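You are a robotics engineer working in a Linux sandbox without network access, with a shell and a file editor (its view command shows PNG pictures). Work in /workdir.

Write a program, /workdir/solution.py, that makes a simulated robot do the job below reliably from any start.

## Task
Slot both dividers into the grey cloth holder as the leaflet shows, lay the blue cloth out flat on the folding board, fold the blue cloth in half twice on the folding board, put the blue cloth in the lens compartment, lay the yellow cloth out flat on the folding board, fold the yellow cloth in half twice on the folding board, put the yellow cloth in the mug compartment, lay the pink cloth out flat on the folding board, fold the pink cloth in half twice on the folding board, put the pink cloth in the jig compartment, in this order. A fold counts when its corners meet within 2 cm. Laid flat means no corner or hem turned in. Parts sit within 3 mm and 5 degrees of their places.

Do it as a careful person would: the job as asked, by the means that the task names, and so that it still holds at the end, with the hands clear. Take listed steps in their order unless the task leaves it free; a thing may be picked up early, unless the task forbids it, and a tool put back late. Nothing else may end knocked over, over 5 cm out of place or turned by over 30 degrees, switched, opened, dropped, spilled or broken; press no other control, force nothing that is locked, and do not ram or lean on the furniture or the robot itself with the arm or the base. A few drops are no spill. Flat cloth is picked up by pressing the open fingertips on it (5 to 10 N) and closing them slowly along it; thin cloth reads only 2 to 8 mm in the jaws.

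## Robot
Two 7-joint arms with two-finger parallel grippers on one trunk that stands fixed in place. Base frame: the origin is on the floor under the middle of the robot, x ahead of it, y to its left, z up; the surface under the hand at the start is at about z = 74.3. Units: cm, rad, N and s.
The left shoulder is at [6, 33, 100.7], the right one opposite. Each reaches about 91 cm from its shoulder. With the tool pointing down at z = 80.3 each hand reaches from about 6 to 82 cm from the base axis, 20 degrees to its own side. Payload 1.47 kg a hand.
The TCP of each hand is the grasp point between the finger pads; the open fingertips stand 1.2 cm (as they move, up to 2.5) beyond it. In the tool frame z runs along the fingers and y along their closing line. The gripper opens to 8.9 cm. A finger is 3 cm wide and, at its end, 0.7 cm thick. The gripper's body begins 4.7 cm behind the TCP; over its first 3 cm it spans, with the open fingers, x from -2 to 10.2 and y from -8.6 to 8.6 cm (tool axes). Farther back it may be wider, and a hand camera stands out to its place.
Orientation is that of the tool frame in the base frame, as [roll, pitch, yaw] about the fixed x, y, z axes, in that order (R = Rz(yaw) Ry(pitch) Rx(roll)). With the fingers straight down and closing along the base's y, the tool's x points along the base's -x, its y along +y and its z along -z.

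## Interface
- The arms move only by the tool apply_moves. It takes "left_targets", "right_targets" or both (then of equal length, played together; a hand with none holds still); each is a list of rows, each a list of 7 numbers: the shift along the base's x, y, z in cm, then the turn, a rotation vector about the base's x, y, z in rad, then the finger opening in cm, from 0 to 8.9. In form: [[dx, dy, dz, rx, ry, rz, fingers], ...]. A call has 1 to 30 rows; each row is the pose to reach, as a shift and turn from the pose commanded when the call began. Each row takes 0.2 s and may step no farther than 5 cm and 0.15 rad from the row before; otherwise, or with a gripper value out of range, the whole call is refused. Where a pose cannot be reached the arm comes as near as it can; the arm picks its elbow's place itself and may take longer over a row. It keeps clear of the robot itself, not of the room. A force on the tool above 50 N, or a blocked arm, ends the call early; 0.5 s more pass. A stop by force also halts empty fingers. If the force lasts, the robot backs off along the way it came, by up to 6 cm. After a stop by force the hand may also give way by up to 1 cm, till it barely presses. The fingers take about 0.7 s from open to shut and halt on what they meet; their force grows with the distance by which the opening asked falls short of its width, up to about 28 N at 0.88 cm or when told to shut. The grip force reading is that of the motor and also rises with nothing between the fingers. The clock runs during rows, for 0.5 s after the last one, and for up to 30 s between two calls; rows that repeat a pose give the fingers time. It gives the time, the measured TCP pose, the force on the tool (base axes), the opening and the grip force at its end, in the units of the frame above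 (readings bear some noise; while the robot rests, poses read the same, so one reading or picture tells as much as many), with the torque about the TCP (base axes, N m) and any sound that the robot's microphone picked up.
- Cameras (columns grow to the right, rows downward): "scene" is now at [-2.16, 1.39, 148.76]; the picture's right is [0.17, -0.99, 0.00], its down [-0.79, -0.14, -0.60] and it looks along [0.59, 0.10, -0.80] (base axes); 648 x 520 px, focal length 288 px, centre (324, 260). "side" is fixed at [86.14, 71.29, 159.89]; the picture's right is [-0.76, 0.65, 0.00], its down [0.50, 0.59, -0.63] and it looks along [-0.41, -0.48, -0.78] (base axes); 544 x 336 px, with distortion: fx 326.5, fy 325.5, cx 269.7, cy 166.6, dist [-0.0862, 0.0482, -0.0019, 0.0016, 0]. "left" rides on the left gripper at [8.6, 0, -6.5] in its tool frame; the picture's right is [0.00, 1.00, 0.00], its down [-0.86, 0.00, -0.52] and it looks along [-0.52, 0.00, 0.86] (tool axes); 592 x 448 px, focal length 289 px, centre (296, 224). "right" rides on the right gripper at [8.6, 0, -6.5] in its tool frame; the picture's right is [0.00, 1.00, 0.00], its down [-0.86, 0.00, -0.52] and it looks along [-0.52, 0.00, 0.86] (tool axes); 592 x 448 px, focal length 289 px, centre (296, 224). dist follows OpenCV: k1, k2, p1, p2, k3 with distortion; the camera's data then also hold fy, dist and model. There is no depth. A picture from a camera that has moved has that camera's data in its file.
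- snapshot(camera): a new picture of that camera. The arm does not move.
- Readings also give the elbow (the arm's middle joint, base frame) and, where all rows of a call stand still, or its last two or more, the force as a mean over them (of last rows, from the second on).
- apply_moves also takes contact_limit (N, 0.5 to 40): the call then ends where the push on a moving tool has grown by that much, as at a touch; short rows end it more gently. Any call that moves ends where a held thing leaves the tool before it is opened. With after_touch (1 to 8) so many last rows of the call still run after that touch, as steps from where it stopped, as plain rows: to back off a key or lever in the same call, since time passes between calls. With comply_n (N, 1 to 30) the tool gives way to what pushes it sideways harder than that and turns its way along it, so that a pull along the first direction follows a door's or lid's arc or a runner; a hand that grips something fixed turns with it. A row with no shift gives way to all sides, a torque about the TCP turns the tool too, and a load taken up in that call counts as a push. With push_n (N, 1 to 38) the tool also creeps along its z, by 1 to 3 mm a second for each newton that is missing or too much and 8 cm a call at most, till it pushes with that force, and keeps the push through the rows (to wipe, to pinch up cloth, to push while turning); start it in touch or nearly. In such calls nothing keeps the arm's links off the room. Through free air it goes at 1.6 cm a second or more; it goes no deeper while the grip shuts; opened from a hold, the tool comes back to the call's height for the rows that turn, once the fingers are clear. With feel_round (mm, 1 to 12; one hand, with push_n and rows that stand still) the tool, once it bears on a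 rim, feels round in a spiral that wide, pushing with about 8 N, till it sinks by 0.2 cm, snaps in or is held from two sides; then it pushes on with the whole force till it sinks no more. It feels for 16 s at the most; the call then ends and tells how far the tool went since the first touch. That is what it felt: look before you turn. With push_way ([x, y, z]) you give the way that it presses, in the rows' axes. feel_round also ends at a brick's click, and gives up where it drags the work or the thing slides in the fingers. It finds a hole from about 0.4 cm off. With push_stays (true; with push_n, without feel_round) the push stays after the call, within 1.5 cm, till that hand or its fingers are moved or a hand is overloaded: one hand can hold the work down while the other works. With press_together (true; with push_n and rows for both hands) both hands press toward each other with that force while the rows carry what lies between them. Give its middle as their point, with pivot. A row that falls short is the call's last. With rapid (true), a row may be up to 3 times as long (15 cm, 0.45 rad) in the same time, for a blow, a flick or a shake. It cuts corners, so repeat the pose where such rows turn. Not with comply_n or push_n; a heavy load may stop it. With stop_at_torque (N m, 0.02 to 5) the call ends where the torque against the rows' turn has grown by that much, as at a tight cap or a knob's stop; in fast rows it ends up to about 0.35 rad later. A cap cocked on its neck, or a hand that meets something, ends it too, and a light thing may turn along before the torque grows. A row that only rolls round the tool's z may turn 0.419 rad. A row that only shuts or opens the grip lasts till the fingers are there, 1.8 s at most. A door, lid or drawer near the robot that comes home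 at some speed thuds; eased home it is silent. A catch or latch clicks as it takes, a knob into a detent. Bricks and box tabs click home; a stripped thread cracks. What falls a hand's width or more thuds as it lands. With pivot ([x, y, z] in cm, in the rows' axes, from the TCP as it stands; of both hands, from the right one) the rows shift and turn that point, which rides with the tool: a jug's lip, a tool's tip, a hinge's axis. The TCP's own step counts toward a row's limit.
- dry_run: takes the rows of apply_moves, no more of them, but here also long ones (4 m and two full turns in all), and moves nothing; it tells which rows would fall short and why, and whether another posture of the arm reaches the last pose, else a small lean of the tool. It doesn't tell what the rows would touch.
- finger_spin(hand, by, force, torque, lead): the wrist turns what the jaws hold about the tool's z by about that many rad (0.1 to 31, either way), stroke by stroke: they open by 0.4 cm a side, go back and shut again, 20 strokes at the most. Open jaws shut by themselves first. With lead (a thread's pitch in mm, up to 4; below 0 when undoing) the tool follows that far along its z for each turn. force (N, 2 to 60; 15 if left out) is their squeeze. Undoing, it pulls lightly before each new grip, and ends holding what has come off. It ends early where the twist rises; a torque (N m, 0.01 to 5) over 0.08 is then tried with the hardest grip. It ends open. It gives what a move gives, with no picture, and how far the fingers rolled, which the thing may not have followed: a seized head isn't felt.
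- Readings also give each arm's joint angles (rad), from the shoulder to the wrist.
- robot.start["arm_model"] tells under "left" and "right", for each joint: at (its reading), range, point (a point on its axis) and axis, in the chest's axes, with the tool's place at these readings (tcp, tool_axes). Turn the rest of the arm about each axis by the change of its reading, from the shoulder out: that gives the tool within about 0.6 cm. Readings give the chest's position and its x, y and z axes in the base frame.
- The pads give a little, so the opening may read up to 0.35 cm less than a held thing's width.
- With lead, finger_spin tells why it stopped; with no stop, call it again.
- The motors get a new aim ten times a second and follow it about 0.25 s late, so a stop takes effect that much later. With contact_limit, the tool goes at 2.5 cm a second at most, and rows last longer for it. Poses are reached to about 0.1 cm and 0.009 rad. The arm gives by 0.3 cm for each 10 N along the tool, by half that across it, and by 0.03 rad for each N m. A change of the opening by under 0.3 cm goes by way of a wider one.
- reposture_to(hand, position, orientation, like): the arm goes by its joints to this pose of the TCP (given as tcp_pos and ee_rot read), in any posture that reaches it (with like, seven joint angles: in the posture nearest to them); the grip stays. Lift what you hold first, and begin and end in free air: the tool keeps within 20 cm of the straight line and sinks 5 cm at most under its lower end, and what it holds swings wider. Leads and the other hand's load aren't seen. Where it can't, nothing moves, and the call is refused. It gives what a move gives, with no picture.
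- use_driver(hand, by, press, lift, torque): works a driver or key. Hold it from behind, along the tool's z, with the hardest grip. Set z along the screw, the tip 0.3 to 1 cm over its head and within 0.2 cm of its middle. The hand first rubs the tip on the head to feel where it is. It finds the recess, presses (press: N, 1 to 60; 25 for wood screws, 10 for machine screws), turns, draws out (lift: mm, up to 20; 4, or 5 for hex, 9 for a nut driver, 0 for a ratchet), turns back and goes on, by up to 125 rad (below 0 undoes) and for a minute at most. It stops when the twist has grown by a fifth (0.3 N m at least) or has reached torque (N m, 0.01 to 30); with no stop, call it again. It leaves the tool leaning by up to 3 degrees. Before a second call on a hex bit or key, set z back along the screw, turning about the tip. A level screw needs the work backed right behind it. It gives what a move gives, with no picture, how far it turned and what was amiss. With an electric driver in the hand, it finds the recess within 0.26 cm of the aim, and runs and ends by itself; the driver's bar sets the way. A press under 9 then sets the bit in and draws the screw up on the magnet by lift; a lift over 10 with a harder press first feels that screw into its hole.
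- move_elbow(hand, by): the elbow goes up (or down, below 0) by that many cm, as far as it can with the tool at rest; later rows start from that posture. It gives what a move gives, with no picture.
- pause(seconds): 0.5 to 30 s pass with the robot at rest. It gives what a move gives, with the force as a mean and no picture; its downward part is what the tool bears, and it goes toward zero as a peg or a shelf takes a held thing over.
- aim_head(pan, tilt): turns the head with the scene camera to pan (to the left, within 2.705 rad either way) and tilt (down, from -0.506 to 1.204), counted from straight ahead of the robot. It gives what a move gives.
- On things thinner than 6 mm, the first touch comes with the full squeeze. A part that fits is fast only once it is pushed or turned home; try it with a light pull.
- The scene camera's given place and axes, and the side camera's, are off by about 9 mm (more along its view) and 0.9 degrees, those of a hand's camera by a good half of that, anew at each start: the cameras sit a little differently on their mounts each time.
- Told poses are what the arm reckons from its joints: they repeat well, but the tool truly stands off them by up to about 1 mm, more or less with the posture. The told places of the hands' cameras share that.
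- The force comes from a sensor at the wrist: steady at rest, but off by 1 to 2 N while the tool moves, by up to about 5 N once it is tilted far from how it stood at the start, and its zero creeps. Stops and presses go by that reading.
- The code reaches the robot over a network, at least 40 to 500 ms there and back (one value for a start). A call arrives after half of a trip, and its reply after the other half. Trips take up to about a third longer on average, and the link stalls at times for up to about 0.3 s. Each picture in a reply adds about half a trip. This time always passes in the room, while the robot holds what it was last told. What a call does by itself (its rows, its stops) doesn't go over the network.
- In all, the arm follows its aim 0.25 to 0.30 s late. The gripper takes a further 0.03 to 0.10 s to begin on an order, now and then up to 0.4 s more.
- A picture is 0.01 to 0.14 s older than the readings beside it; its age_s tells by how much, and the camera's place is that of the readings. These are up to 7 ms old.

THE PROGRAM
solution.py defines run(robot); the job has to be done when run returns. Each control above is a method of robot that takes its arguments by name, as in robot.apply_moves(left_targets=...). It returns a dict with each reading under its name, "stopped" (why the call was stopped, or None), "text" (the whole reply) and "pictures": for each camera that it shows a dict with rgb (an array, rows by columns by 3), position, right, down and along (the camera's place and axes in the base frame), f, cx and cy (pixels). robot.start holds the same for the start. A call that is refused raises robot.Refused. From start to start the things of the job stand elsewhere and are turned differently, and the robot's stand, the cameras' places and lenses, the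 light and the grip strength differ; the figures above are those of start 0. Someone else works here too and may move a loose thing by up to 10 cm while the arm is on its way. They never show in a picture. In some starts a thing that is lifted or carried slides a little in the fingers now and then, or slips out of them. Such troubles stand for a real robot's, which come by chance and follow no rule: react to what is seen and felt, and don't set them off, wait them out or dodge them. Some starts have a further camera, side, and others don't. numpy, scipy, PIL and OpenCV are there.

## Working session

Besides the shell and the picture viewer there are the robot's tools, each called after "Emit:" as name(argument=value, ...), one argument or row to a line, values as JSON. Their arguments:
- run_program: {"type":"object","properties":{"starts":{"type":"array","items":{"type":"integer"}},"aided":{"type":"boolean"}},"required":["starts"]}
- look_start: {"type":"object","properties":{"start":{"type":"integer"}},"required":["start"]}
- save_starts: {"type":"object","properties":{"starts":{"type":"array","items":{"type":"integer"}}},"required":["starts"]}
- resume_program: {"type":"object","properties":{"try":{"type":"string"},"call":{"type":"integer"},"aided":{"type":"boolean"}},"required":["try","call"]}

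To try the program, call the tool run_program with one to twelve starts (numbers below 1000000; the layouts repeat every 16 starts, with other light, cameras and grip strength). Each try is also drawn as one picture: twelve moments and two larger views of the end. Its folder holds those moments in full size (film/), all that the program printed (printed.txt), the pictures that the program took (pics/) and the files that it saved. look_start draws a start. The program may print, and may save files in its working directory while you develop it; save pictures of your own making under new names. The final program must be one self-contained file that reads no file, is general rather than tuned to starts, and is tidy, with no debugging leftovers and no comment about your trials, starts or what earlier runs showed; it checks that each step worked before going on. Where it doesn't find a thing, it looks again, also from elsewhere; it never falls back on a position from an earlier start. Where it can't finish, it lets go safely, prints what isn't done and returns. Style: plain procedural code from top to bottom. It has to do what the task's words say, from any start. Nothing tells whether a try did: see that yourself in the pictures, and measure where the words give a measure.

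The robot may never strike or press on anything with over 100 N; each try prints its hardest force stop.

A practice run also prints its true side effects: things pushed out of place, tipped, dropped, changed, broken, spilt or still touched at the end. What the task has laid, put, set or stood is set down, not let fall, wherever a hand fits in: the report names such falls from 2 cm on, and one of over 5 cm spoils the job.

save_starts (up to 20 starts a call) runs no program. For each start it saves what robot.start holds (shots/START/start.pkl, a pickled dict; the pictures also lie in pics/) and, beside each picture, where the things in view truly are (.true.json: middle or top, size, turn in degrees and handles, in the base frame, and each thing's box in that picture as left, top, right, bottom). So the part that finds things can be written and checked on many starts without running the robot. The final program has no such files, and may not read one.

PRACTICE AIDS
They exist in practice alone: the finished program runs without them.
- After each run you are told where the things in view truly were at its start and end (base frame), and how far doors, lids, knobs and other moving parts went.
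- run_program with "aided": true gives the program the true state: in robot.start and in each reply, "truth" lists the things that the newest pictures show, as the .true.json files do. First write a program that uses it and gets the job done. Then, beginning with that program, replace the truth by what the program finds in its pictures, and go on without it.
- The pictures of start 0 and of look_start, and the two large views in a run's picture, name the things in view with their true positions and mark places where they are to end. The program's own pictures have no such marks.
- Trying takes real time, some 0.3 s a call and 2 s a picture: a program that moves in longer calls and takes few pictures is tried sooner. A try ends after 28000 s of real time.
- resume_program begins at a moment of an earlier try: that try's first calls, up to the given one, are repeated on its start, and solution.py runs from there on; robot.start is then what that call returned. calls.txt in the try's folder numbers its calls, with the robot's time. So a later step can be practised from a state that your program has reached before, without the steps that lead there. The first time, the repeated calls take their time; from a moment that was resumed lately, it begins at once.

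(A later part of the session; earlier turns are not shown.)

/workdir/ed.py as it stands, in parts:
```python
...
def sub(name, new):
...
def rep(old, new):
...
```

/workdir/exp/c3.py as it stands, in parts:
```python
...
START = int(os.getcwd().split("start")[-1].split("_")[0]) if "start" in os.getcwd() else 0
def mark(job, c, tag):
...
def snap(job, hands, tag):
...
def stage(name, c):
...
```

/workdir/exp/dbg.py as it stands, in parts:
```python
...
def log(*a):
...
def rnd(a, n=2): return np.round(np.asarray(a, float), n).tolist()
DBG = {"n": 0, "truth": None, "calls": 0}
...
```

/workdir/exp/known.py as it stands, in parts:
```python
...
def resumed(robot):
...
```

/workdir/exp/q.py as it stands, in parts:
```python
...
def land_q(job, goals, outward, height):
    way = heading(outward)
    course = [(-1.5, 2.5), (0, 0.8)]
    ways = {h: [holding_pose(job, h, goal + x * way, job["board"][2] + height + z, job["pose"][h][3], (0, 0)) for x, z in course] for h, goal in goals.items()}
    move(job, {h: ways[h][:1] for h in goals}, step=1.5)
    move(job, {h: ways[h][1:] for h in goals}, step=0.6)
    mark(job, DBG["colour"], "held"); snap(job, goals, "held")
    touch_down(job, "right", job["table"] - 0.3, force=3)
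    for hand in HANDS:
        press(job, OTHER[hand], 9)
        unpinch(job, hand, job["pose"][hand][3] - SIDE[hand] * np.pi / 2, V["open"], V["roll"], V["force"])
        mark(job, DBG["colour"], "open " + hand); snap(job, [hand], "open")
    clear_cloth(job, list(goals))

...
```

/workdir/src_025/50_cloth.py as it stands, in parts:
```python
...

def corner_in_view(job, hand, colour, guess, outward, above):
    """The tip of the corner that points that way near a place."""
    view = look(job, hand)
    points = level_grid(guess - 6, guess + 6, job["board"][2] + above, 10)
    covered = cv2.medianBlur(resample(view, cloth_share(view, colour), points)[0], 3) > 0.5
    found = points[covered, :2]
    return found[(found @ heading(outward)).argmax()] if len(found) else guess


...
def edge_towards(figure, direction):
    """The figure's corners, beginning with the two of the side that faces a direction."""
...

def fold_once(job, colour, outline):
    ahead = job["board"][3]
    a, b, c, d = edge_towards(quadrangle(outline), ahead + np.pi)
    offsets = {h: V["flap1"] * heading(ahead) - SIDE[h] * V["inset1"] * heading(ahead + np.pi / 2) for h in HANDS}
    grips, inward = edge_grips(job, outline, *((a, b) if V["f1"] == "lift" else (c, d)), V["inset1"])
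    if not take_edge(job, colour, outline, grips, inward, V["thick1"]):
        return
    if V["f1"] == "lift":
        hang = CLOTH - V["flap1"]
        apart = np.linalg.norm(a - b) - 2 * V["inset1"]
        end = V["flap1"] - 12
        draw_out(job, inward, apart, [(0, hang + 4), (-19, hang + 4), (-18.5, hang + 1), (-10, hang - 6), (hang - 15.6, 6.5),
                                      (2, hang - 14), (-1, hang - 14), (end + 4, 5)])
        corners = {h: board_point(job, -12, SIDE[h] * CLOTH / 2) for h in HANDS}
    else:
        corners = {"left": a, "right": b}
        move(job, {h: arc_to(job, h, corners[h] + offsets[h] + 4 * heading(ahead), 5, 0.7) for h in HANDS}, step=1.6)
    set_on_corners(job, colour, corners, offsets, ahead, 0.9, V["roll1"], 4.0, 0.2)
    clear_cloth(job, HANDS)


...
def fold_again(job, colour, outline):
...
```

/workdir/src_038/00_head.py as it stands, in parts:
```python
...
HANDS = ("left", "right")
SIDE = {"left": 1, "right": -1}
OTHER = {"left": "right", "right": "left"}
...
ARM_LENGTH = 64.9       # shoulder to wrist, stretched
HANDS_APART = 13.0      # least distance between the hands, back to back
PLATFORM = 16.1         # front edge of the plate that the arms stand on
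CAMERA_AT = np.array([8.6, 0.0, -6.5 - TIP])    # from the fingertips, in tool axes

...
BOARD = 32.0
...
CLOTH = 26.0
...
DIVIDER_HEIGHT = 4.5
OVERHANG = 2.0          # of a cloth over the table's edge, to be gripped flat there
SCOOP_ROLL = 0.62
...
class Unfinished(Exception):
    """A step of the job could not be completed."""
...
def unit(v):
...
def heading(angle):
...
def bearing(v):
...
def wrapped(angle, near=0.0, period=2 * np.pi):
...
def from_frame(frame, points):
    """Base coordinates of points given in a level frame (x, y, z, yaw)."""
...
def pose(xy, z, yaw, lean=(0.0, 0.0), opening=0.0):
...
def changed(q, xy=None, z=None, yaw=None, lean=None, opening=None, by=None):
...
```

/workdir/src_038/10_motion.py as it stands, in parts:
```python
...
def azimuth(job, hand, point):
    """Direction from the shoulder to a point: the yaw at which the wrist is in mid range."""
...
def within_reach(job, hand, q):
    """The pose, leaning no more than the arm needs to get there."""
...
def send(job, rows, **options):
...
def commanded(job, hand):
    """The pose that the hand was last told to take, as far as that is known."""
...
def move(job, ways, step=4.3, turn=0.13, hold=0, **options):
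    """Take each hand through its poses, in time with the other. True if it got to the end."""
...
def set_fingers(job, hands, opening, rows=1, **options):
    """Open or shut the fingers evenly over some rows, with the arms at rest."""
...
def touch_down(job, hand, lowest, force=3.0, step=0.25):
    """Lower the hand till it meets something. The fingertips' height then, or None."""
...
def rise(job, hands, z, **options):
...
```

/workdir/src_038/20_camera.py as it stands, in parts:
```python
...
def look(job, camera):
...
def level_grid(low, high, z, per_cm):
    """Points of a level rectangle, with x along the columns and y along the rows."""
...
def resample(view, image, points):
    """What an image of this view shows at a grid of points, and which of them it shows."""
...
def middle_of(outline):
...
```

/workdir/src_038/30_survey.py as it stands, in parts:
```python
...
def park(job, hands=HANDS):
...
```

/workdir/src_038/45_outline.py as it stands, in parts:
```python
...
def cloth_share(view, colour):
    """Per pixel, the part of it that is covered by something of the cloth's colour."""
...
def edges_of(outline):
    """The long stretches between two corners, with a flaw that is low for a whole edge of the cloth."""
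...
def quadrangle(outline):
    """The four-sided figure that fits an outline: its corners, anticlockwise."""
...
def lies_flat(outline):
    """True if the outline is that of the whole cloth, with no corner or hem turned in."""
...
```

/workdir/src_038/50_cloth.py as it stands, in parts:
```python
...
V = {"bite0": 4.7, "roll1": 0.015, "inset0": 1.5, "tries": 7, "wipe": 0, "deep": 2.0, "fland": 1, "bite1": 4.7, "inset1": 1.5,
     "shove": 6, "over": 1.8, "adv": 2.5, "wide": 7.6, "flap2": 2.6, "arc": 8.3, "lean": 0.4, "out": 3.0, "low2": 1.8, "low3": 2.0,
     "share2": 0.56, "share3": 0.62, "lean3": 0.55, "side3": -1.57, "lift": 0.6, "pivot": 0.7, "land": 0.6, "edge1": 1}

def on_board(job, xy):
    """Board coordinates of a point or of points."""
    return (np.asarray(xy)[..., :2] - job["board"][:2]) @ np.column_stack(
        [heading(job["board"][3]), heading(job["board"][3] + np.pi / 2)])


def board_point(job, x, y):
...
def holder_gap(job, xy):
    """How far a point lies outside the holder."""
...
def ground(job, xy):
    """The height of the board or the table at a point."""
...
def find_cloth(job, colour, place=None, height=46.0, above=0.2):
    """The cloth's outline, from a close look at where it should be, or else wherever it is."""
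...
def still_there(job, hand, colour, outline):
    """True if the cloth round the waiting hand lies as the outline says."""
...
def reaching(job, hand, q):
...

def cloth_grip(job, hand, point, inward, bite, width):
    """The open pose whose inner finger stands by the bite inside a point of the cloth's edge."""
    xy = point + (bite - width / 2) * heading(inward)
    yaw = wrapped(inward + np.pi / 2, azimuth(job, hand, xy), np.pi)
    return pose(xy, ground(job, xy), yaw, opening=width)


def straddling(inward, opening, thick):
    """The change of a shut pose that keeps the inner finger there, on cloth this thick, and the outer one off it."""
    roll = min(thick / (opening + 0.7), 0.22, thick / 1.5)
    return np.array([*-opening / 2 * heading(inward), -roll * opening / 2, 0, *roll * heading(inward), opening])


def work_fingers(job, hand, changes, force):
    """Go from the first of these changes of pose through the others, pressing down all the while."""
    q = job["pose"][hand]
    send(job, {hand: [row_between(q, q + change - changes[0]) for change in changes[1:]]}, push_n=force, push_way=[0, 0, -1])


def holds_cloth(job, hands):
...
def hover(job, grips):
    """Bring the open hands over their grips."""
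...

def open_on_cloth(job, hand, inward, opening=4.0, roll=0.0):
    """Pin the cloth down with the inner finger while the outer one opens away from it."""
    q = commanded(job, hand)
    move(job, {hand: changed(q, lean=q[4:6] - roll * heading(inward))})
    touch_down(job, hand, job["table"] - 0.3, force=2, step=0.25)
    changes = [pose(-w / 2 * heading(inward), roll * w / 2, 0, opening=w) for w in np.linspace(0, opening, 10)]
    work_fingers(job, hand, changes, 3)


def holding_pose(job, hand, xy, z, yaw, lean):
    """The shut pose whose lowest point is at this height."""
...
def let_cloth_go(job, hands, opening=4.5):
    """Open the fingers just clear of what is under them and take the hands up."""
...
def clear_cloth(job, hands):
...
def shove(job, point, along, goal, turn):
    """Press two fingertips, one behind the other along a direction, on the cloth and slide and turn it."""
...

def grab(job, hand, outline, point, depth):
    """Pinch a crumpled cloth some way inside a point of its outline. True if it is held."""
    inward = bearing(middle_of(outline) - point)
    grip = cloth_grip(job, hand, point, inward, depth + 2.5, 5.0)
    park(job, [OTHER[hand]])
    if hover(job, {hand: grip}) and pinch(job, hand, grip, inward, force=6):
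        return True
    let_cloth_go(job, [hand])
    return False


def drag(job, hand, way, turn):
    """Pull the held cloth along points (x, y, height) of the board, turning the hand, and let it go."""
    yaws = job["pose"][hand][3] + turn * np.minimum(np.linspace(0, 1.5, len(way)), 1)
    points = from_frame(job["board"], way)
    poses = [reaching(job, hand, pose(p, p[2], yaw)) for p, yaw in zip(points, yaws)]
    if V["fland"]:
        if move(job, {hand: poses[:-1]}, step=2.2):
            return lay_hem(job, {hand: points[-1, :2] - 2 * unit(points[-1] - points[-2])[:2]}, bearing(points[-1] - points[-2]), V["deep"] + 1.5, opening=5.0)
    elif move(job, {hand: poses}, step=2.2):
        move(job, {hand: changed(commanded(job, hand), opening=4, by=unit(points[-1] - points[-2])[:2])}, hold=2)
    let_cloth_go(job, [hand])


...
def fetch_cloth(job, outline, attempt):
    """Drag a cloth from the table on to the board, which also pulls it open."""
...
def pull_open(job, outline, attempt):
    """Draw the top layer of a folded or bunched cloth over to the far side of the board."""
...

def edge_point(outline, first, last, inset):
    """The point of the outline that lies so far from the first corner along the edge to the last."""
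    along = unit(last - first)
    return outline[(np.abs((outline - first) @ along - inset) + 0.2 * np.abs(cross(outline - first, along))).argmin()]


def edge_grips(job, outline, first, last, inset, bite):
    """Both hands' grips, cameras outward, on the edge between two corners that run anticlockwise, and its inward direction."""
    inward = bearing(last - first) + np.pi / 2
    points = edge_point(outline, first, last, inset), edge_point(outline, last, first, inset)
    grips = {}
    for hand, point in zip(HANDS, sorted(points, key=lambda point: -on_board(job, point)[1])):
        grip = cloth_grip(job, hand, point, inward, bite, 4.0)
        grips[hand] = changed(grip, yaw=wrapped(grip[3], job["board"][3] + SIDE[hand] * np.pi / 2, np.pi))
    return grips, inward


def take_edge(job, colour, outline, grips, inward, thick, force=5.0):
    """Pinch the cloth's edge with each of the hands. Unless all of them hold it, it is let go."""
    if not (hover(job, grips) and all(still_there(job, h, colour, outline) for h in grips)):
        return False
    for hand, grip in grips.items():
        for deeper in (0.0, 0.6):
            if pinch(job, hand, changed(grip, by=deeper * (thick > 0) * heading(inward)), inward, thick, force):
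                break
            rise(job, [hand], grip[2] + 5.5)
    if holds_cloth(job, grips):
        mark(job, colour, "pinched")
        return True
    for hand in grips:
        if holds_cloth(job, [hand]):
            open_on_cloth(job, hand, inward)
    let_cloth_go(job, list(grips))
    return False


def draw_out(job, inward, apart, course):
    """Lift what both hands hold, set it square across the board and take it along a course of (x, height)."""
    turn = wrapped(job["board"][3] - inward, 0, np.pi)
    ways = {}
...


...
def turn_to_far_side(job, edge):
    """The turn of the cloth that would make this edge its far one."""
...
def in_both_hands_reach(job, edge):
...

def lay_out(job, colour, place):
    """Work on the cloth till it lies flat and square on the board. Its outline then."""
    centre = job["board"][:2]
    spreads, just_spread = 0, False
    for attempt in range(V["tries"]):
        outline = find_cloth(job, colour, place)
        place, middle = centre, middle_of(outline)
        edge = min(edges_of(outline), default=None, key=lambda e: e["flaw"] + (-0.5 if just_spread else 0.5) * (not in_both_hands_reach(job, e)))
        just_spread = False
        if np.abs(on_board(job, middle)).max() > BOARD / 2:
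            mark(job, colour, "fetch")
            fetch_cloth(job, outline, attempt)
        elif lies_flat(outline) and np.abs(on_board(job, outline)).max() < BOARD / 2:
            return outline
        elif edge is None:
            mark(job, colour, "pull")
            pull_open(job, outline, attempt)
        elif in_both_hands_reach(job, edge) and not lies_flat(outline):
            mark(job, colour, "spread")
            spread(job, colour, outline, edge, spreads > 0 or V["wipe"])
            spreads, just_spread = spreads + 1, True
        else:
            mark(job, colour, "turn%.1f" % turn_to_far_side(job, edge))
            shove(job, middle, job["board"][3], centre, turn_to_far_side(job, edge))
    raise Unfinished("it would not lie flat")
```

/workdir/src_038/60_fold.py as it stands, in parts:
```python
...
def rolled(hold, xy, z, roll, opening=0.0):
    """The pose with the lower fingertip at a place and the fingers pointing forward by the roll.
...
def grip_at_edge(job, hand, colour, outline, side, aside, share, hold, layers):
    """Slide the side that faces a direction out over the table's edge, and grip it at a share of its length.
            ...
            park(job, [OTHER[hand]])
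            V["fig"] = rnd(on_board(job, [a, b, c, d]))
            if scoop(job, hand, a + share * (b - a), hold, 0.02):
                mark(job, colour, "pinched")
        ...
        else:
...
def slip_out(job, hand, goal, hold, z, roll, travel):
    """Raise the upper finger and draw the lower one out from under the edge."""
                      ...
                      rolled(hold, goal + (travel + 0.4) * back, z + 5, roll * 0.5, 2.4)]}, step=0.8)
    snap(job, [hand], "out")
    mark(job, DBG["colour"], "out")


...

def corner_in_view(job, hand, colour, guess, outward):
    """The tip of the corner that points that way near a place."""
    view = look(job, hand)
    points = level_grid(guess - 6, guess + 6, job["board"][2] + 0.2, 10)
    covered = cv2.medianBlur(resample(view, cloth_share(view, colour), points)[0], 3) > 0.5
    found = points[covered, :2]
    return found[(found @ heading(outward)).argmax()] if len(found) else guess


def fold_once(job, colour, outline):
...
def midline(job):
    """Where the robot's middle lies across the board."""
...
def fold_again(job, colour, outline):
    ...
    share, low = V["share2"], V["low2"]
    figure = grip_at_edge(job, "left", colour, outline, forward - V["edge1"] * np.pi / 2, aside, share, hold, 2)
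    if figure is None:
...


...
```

View /workdir/view/a.png

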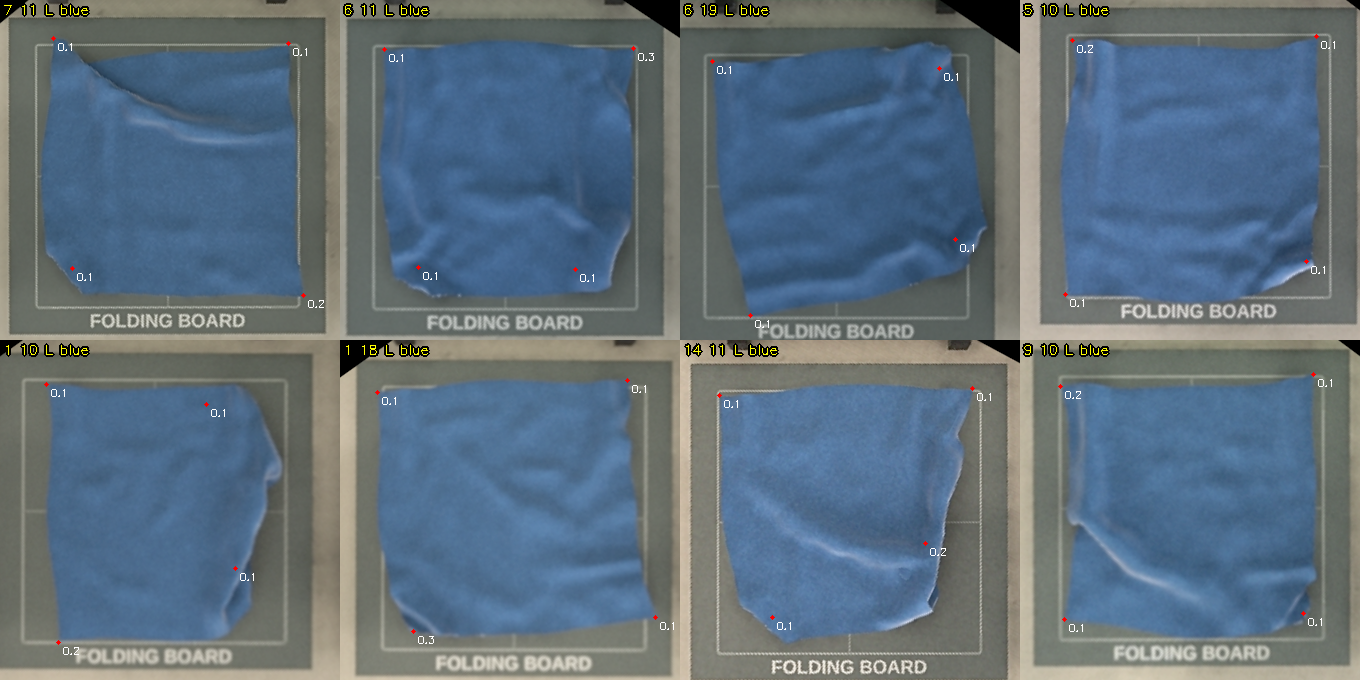

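```bash
cd /workdir && python3 - <<'E'
from ed import *
rep('HANDS_APART = 13.0      # least distance between the hands, back to back','HANDS_APART = 13.0      # least distance between the shut hands')
rep('OVERHANG = 2.0 ','BITE = 4.7              # from a cloth\'s edge to the inner finger, for a pinch\nINSET = 1.6             # from the other edge to the middle of the fingers\nOVERHANG = 2.0 ')
s=open('src/50_cloth.py').read()
i=s.index('V = {'); j=s.index('def on_board')
s=s[:i]+'''V = {"tries": 8, "wipe": 8, "deep": 2.0, "shove": 6, "over": 1.8, "adv": 2.5, "wide": 7.6, "flap2": 2.6, "arc": 8.3, "lean": 0.4, "out": 3.0, "low2": 1.8, "low3": 2.0,
     "share2": 0.6, "share3": 0.5, "lean3": 0.55, "side3": 0, "lift": 0.6, "pivot": 0.7, "open": 4.7, "force": 3, "pull3": 0.9}


'''+s[j:]
open('src/50_cloth.py','w').write(s)
sub('cloth_grip','')
sub('straddling','')
sub('work_fingers','''
def work_fingers(job, hand, openings, drift, force):
    """Go through these openings while pressing down; the hand shifts by the drift for each cm that they grow."""
    rows = [[*(w - job["opening"][hand]) * np.append(drift, 0), 0, 0, 0, w] for w in openings]
    send(job, {hand: rows}, push_n=force, push_way=DOWN)
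''')
rep('CAMERA_AT =','DOWN = [0, 0, -1]\nCAMERA_AT =')
sub('pinch','''
def pinch(job, hand, grip, drift):
    """Press the open fingers on the cloth and shut them. True if they then hold some."""
    if not move(job, {hand: changed(reaching(job, hand, grip), by=(0, 0, 4.5))}):
        return False
    touch_down(job, hand, grip[2] - 1.0, step=0.4)
    work_fingers(job, hand, [grip[6]] * 3 + list(np.arange(grip[6] - 0.5, -0.1, -0.5)), drift, 5.5)
    return holds_cloth(job, [hand])
''')
sub('open_on_cloth','')
sub('lay_hem','')
sub('grab','''
def grab(job, hand, outline, point, depth):
    """Pinch a crumpled cloth some way inside a point of its outline. True if it is held."""
    inward = bearing(middle_of(outline) - point)
    xy = point + depth * heading(inward)
    grip = pose(xy, ground(job, xy), wrapped(inward + np.pi / 2, azimuth(job, hand, xy), np.pi), opening=5.0)
    park(job, [OTHER[hand]])
    if hover(job, {hand: grip}) and pinch(job, hand, grip, (0, 0)):
        return True
    let_cloth_go(job, [hand])
    return False
''')
sub('drag','''
def drag(job, hand, way, turn):
    """Pull the held cloth along points (x, y, height) of the board, turning the hand, and let it go."""
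    yaws = job["pose"][hand][3] + turn * np.minimum(np.linspace(0, 1.5, len(way)), 1)
    points = from_frame(job["board"], way)
    if move(job, {hand: [reaching(job, hand, pose(p, p[2], yaw)) for p, yaw in zip(points, yaws)]}, step=2.2):
        move(job, {hand: changed(commanded(job, hand), opening=4, by=unit(points[-1] - points[-2])[:2])}, hold=2)
    let_cloth_go(job, [hand])
''')
sub('edge_point','')
sub('edge_grips','''
def hem_grips(job, ends):
    """Both hands' grips at the ends of a hem, and how far apart they are once shut.

    The fingers close along the hem, or aslant as far as it takes to keep the hands apart."""
    span, inward = np.linalg.norm(ends[1] - ends[0]), bearing(ends[1] - ends[0]) + np.pi / 2
    along = np.clip((span - HANDS_APART) / 2, INSET, BITE)
    across = np.sqrt(BITE ** 2 + INSET ** 2 - along ** 2)
    slant = np.pi / 2 * (BITE - along) / (BITE - INSET)
    grips = {}
    for hand, corner in zip(("right", "left"), ends):
        yaw = wrapped(inward + np.pi, job["board"][3]) + SIDE[hand] * slant
        xy = corner + across * heading(inward) + along * heading(inward + SIDE[hand] * np.pi / 2)
        grips[hand] = pose(xy + 2 * outer_side(hand, yaw), ground(job, xy), yaw, opening=4.0)
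    return grips, span - 2 * along


def outer_side(hand, yaw):
    """The direction from the inner finger to the outer one, of a hand that holds a hem."""
    return heading(yaw + SIDE[hand] * np.pi / 2)
''')
sub('take_edge','''
def take_hem(job, colour, outline, grips):
    """Pinch the cloth with each hand, the inner finger staying put. Unless both hold it, it is let go."""
    if not (hover(job, grips) and all(still_there(job, h, colour, outline) for h in HANDS)):
        return False
    for hand, grip in grips.items():
        for _ in range(2):
            if pinch(job, hand, grip, outer_side(hand, grip[3]) / 2):
                break
            rise(job, [hand], grip[2] + 5.5)
    if holds_cloth(job, HANDS):
        mark(job, colour, "pinched")
        return True
    let_cloth_go(job, HANDS)
    return False
''')
sub('draw_out','''
def draw_out(job, apart, course):
    """Lift the hem that the hands hold, set it square across the board and take it along a course of (x, height)."""
    outward = np.mean([job["pose"][h][3] for h in HANDS])
    ways = {}
    for hand in HANDS:
        q = job["pose"][hand]
        points = from_frame(job["board"], [(x, SIDE[hand] * apart / 2, z) for x, z in course])
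        way = [changed(q, by=-6 * heading(outward), z=job["board"][2] + 12)]
        way += [pose(p, p[2], q[3] + job["board"][3] - outward) for p in points]
        ways[hand] = [reaching(job, hand, p) for p in way]
    if not move(job, ways, step=2.2):
        move(job, {h: ways[h][-1:] for h in HANDS}, step=2.2)


def lay_hem(job, goals, height):
    """Set the pinches down. In turn one hand pins the cloth while the other opens and so pulls its pleat flat."""
    for back, above, step in ((1.5, 2.5, 1.5), (0, 0.8, 0.6)):
        move(job, {h: holding_pose(job, h, goal - back * heading(job["board"][3]), job["board"][2] + height + above,
                                   job["pose"][h][3], -0.03 * outer_side(h, job["pose"][h][3]))
                   for h, goal in goals.items()}, step=step)
    mark(job, DBG["colour"], "held")
    for hand in HANDS:
        touch_down(job, hand, job["table"] - 0.3)
    for hand in HANDS:
        set_fingers(job, [OTHER[hand]], job["opening"][OTHER[hand]], 3, push_n=9, push_way=DOWN, push_stays=True)
        openings = [0.7] * 3 + list(np.linspace(0.7, V["open"], 11)) + [V["open"], V["open"] - 0.4]
        work_fingers(job, hand, openings, outer_side(hand, job["pose"][hand][3]) / 2, V["force"])
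    mark(job, DBG["colour"], "open")
    clear_cloth(job, HANDS)
''')
sub('spread','''
def spread(job, apart):
    """Let the held cloth hang, wipe its lower end up over the table's edge and draw it out flat over the board."""
    front, end = job["front"], CLOTH / 2 - 3
    draw_out(job, apart, [(-6, HANG + 5), (front + 0.5, HANG + 4), (front + 0.5, HANG - V["wipe"]), (front + 7, HANG - V["wipe"]),
                          (front + 13, HANG - 6), (end - 5, 6)])
    lay_hem(job, {h: board_point(job, end, SIDE[h] * apart / 2) for h in HANDS}, 0)
''')
rep('OVERHANG = 2.0 ','HANG = 23.0             # of a cloth, below the fingers that hold its hem\nOVERHANG = 2.0 ')
sub('lay_out','''
def lay_out(job, colour, place):
    """Work on the cloth till it lies flat and square on the board. Its outline then."""
    centre = job["board"][:2]
    spreads = 0
    for attempt in range(V["tries"]):
        outline = find_cloth(job, colour, place)
        place, middle = centre, middle_of(outline)
        flat = lies_flat(outline)
        favour = 3 if flat else 0.3 if spreads < 2 else -1
        edge = min(edges_of(outline), default=None,
                   key=lambda e: e["flaw"] + 0.1 * abs(turn_to_far_side(job, e)) - favour * in_both_hands_reach(job, e))
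        if np.abs(on_board(job, middle)).max() > BOARD / 2:
            mark(job, colour, "fetch")
            fetch_cloth(job, outline, attempt)
        elif edge is None:
            mark(job, colour, "pull")
            pull_open(job, outline, attempt)
        elif not in_both_hands_reach(job, edge) or flat and np.abs(on_board(job, outline)).max() > BOARD / 2:
            mark(job, colour, "turn%.1f" % turn_to_far_side(job, edge))
            shove(job, middle, job["board"][3], centre, turn_to_far_side(job, edge))
            spreads = 0
        elif flat:
            return outline
        else:
            mark(job, colour, "spread")
            grips, apart = hem_grips(job, edge["ends"])
            if take_hem(job, colour, outline, grips):
                spread(job, apart + edge["length"] - edge["span"] - 0.4)
            spreads += 1
    raise Unfinished("it would not lie flat")
''')
sub('corner_in_view','''
def corner_in_view(job, hand, colour, guess, outward):
    """The tip of the corner that points that way near a place."""
    view = look(job, hand)
    points = level_grid(guess - 7, guess + 7, job["board"][2] + 0.4, 10)
    covered = cv2.medianBlur(resample(view, cloth_share(view, colour), points)[0], 3) > 0.5
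    found = points[covered, :2]
    return found[(found @ heading(outward)).argmax()] if len(found) else guess
''')
sub('fold_once','''
def fold_once(job, colour, outline):
    """Lift the flat cloth by its far corners, lay its lower half down and bring those corners back on to its end."""
    forward = job["board"][3]
    grips, _ = hem_grips(job, edge_towards(quadrangle(outline), forward)[:2])
    if not take_hem(job, colour, outline, grips):
        return
    apart = CLOTH - 2 * BITE - 0.4
    draw_out(job, apart, [(4, HANG + 4), (15, HANG + 4), (15, HANG + 1), (7, HANG - 4), (-8, 7), (-5, 10.5), (-2, 10), (1, 6)])
    left, right = (corner_in_view(job, h, colour, board_point(job, 7, SIDE[h] * CLOTH / 2), forward + SIDE[h] * np.pi / 4)
                   for h in HANDS)
    V.update(seen_left=rnd(left - job["board"][:2]), seen_right=rnd(right - job["board"][:2])); mark(job, colour, "servo")
    middle = (left + right) / 2 - INSET * heading(forward)
    lay_hem(job, {h: middle + SIDE[h] * apart / 2 * unit(left - right) for h in HANDS}, 0.25)
''')
rep('forward - V["edge1"] * np.pi / 2','forward - np.pi / 2')
sub('stow','''
def stow(job, colour, outline, side, centre):
    """Take the folded cloth at the table's edge, tip it up, and tip it down again in its compartment."""
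    forward = job["board"][3]
    aside = min(max(midline(job) - 3, -8), midline(job) + 8) if midline(job) < 12 else midline(job) - 10
    hold = forward, 1, 0
    figure = grip_at_edge(job, "right", colour, outline, side, aside, V["share3"], hold, 4)
    if figure is None:
        raise Unfinished("no grip")
    a, b, c, d = figure
    point, width, hang = a + V["share3"] * (b - a), np.linalg.norm(b - a), CLOTH / 2 - 3
    angles = np.linspace(0, np.pi / 2, 6)
    way = [rolled(hold, point + (V["adv"] + 0.9 * hang * (1 - np.cos(t))) * heading(forward), centre[2] + 1 + hang * np.sin(t),
                  SCOOP_ROLL - V["pivot"] * t) for t in angles[1:]]
    move(job, {"right": way + [changed(way[-1], by=(0, 0, 8))]}, step=1.6)
    mark(job, colour, "up"); snap(job, ["right"], "up")
    cramped = holder_gap(job, centre) < 0 and (np.linalg.norm((centre - job["shoulder"]["right"])[:2]) < 50 or centre[0] < 46)
    hold = job["holder"][3] - cramped * np.pi / 2, 1, 0
    ahead, left = heading(hold[0]), heading(hold[0] + np.pi / 2)
    goal = centre[:2] - 3.2 * ahead + (0.5 - V["share3"]) * width * left
    way = [rolled(hold, goal + V["pull3"] * hang * (1 - np.cos(t)) * ahead, centre[2] + V["low3"] + (hang + 1 - V["low3"]) * np.sin(t),
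                  V["lean3"] - V["pivot"] * t) for t in angles[::-1]]
    way = [within_reach(job, "right", q) for q in [changed(way[0], by=(*-3 * ahead, z)) for z in (8, 1.5)] + way]
    move(job, {"right": way[:1]}, step=2.5, hold=2)
    move(job, {"right": way[1:3]}, step=1.2)
    mark(job, colour, "in")
    move(job, {"right": way[3:]}, step=1.2)
    mark(job, colour, "held"); snap(job, ["right"], "held")
    slip_out(job, "right", goal, hold, centre[2] + V["low3"], V["lean3"], 2.2)
''')
rep('''    snap(job, [hand], "open")
''','')
rep('''    snap(job, [hand], "out")
''','')
rep('''            V["fig"] = rnd(on_board(job, [a, b, c, d]))
''','''            V["fig"] = rnd(on_board(job, [a, b, c, d])); mark(job, colour, "ready")
''')
E
cat > exp/e17.py <<'E'
ORDER = [0, 1, 2, 13, 4, 6, 7, 9, 10, 14, 15, 5]
def run(robot):
    job = resumed(robot); b = job["board"]; DBG["joints"] = 1; c = "blue"
    i = ORDER.index(START)
    V.update(tries=7, wipe=(6, 10)[i % 2], share2=(0.55, 0.7)[i // 2 % 2], open=(4.4, 5.0)[i % 3 == 0])
    park(job)
    try:
        stage("L", c); o = lay_out(job, c, None)
    except Unfinished as e:
        log("@FAIL", e); o = find_cloth(job, c, b[:2])
    mark(job, c, "end")
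    stage("F1", c); fold_once(job, c, o)
    o = find_cloth(job, c, b[:2], 38, 0.4); V["fig"] = rnd(on_board(job, quadrangle(o))); mark(job, c, "end")
    stage("F2", c); fold_again(job, c, o)
    o = find_cloth(job, c, job["pose"]["left"][:2] - [4, -4], 30, 0.8); V["fig"] = rnd(on_board(job, quadrangle(o))); mark(job, c, "end")
    spine = b[3] + np.pi
    grips = [(0, 0.5), (1, 0.75), (0, 0.7), (3, 0.4), (2, 0.25)]      # side counted anticlockwise from the spine
    for n in range(4):
        if job["reply"]["time"] > 640: break
        V["side3"], V["share3"] = grips[(i + n) % 5]
        V["pivot"] = (0.7, 0.0, 0.35)[(i + 2 * n) % 3]; V["low3"] = (2.0, 1.2)[(i // 3 + n) % 2]
        side = spine + V["side3"] * np.pi / 2
        centre = from_frame(b, [-4, np.clip(midline(job) - 6, -8, 8), 0])
        stage("S%d" % n, c); stow(job, c, o, side, centre)
        spine += b[3] + np.pi - side
        o = find_cloth(job, c, centre[:2], 30, 0.8); mark(job, c, "end")
E
./mk.sh exp/c3.py exp/known.py exp/e17.py; grep -n "push_way=\[0, 0, -1\]" src/*.py | cut -c1-60
```

```text
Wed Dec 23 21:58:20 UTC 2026
src/50_cloth.py:147:        move(job, {hand: [job["pose"][ha
```

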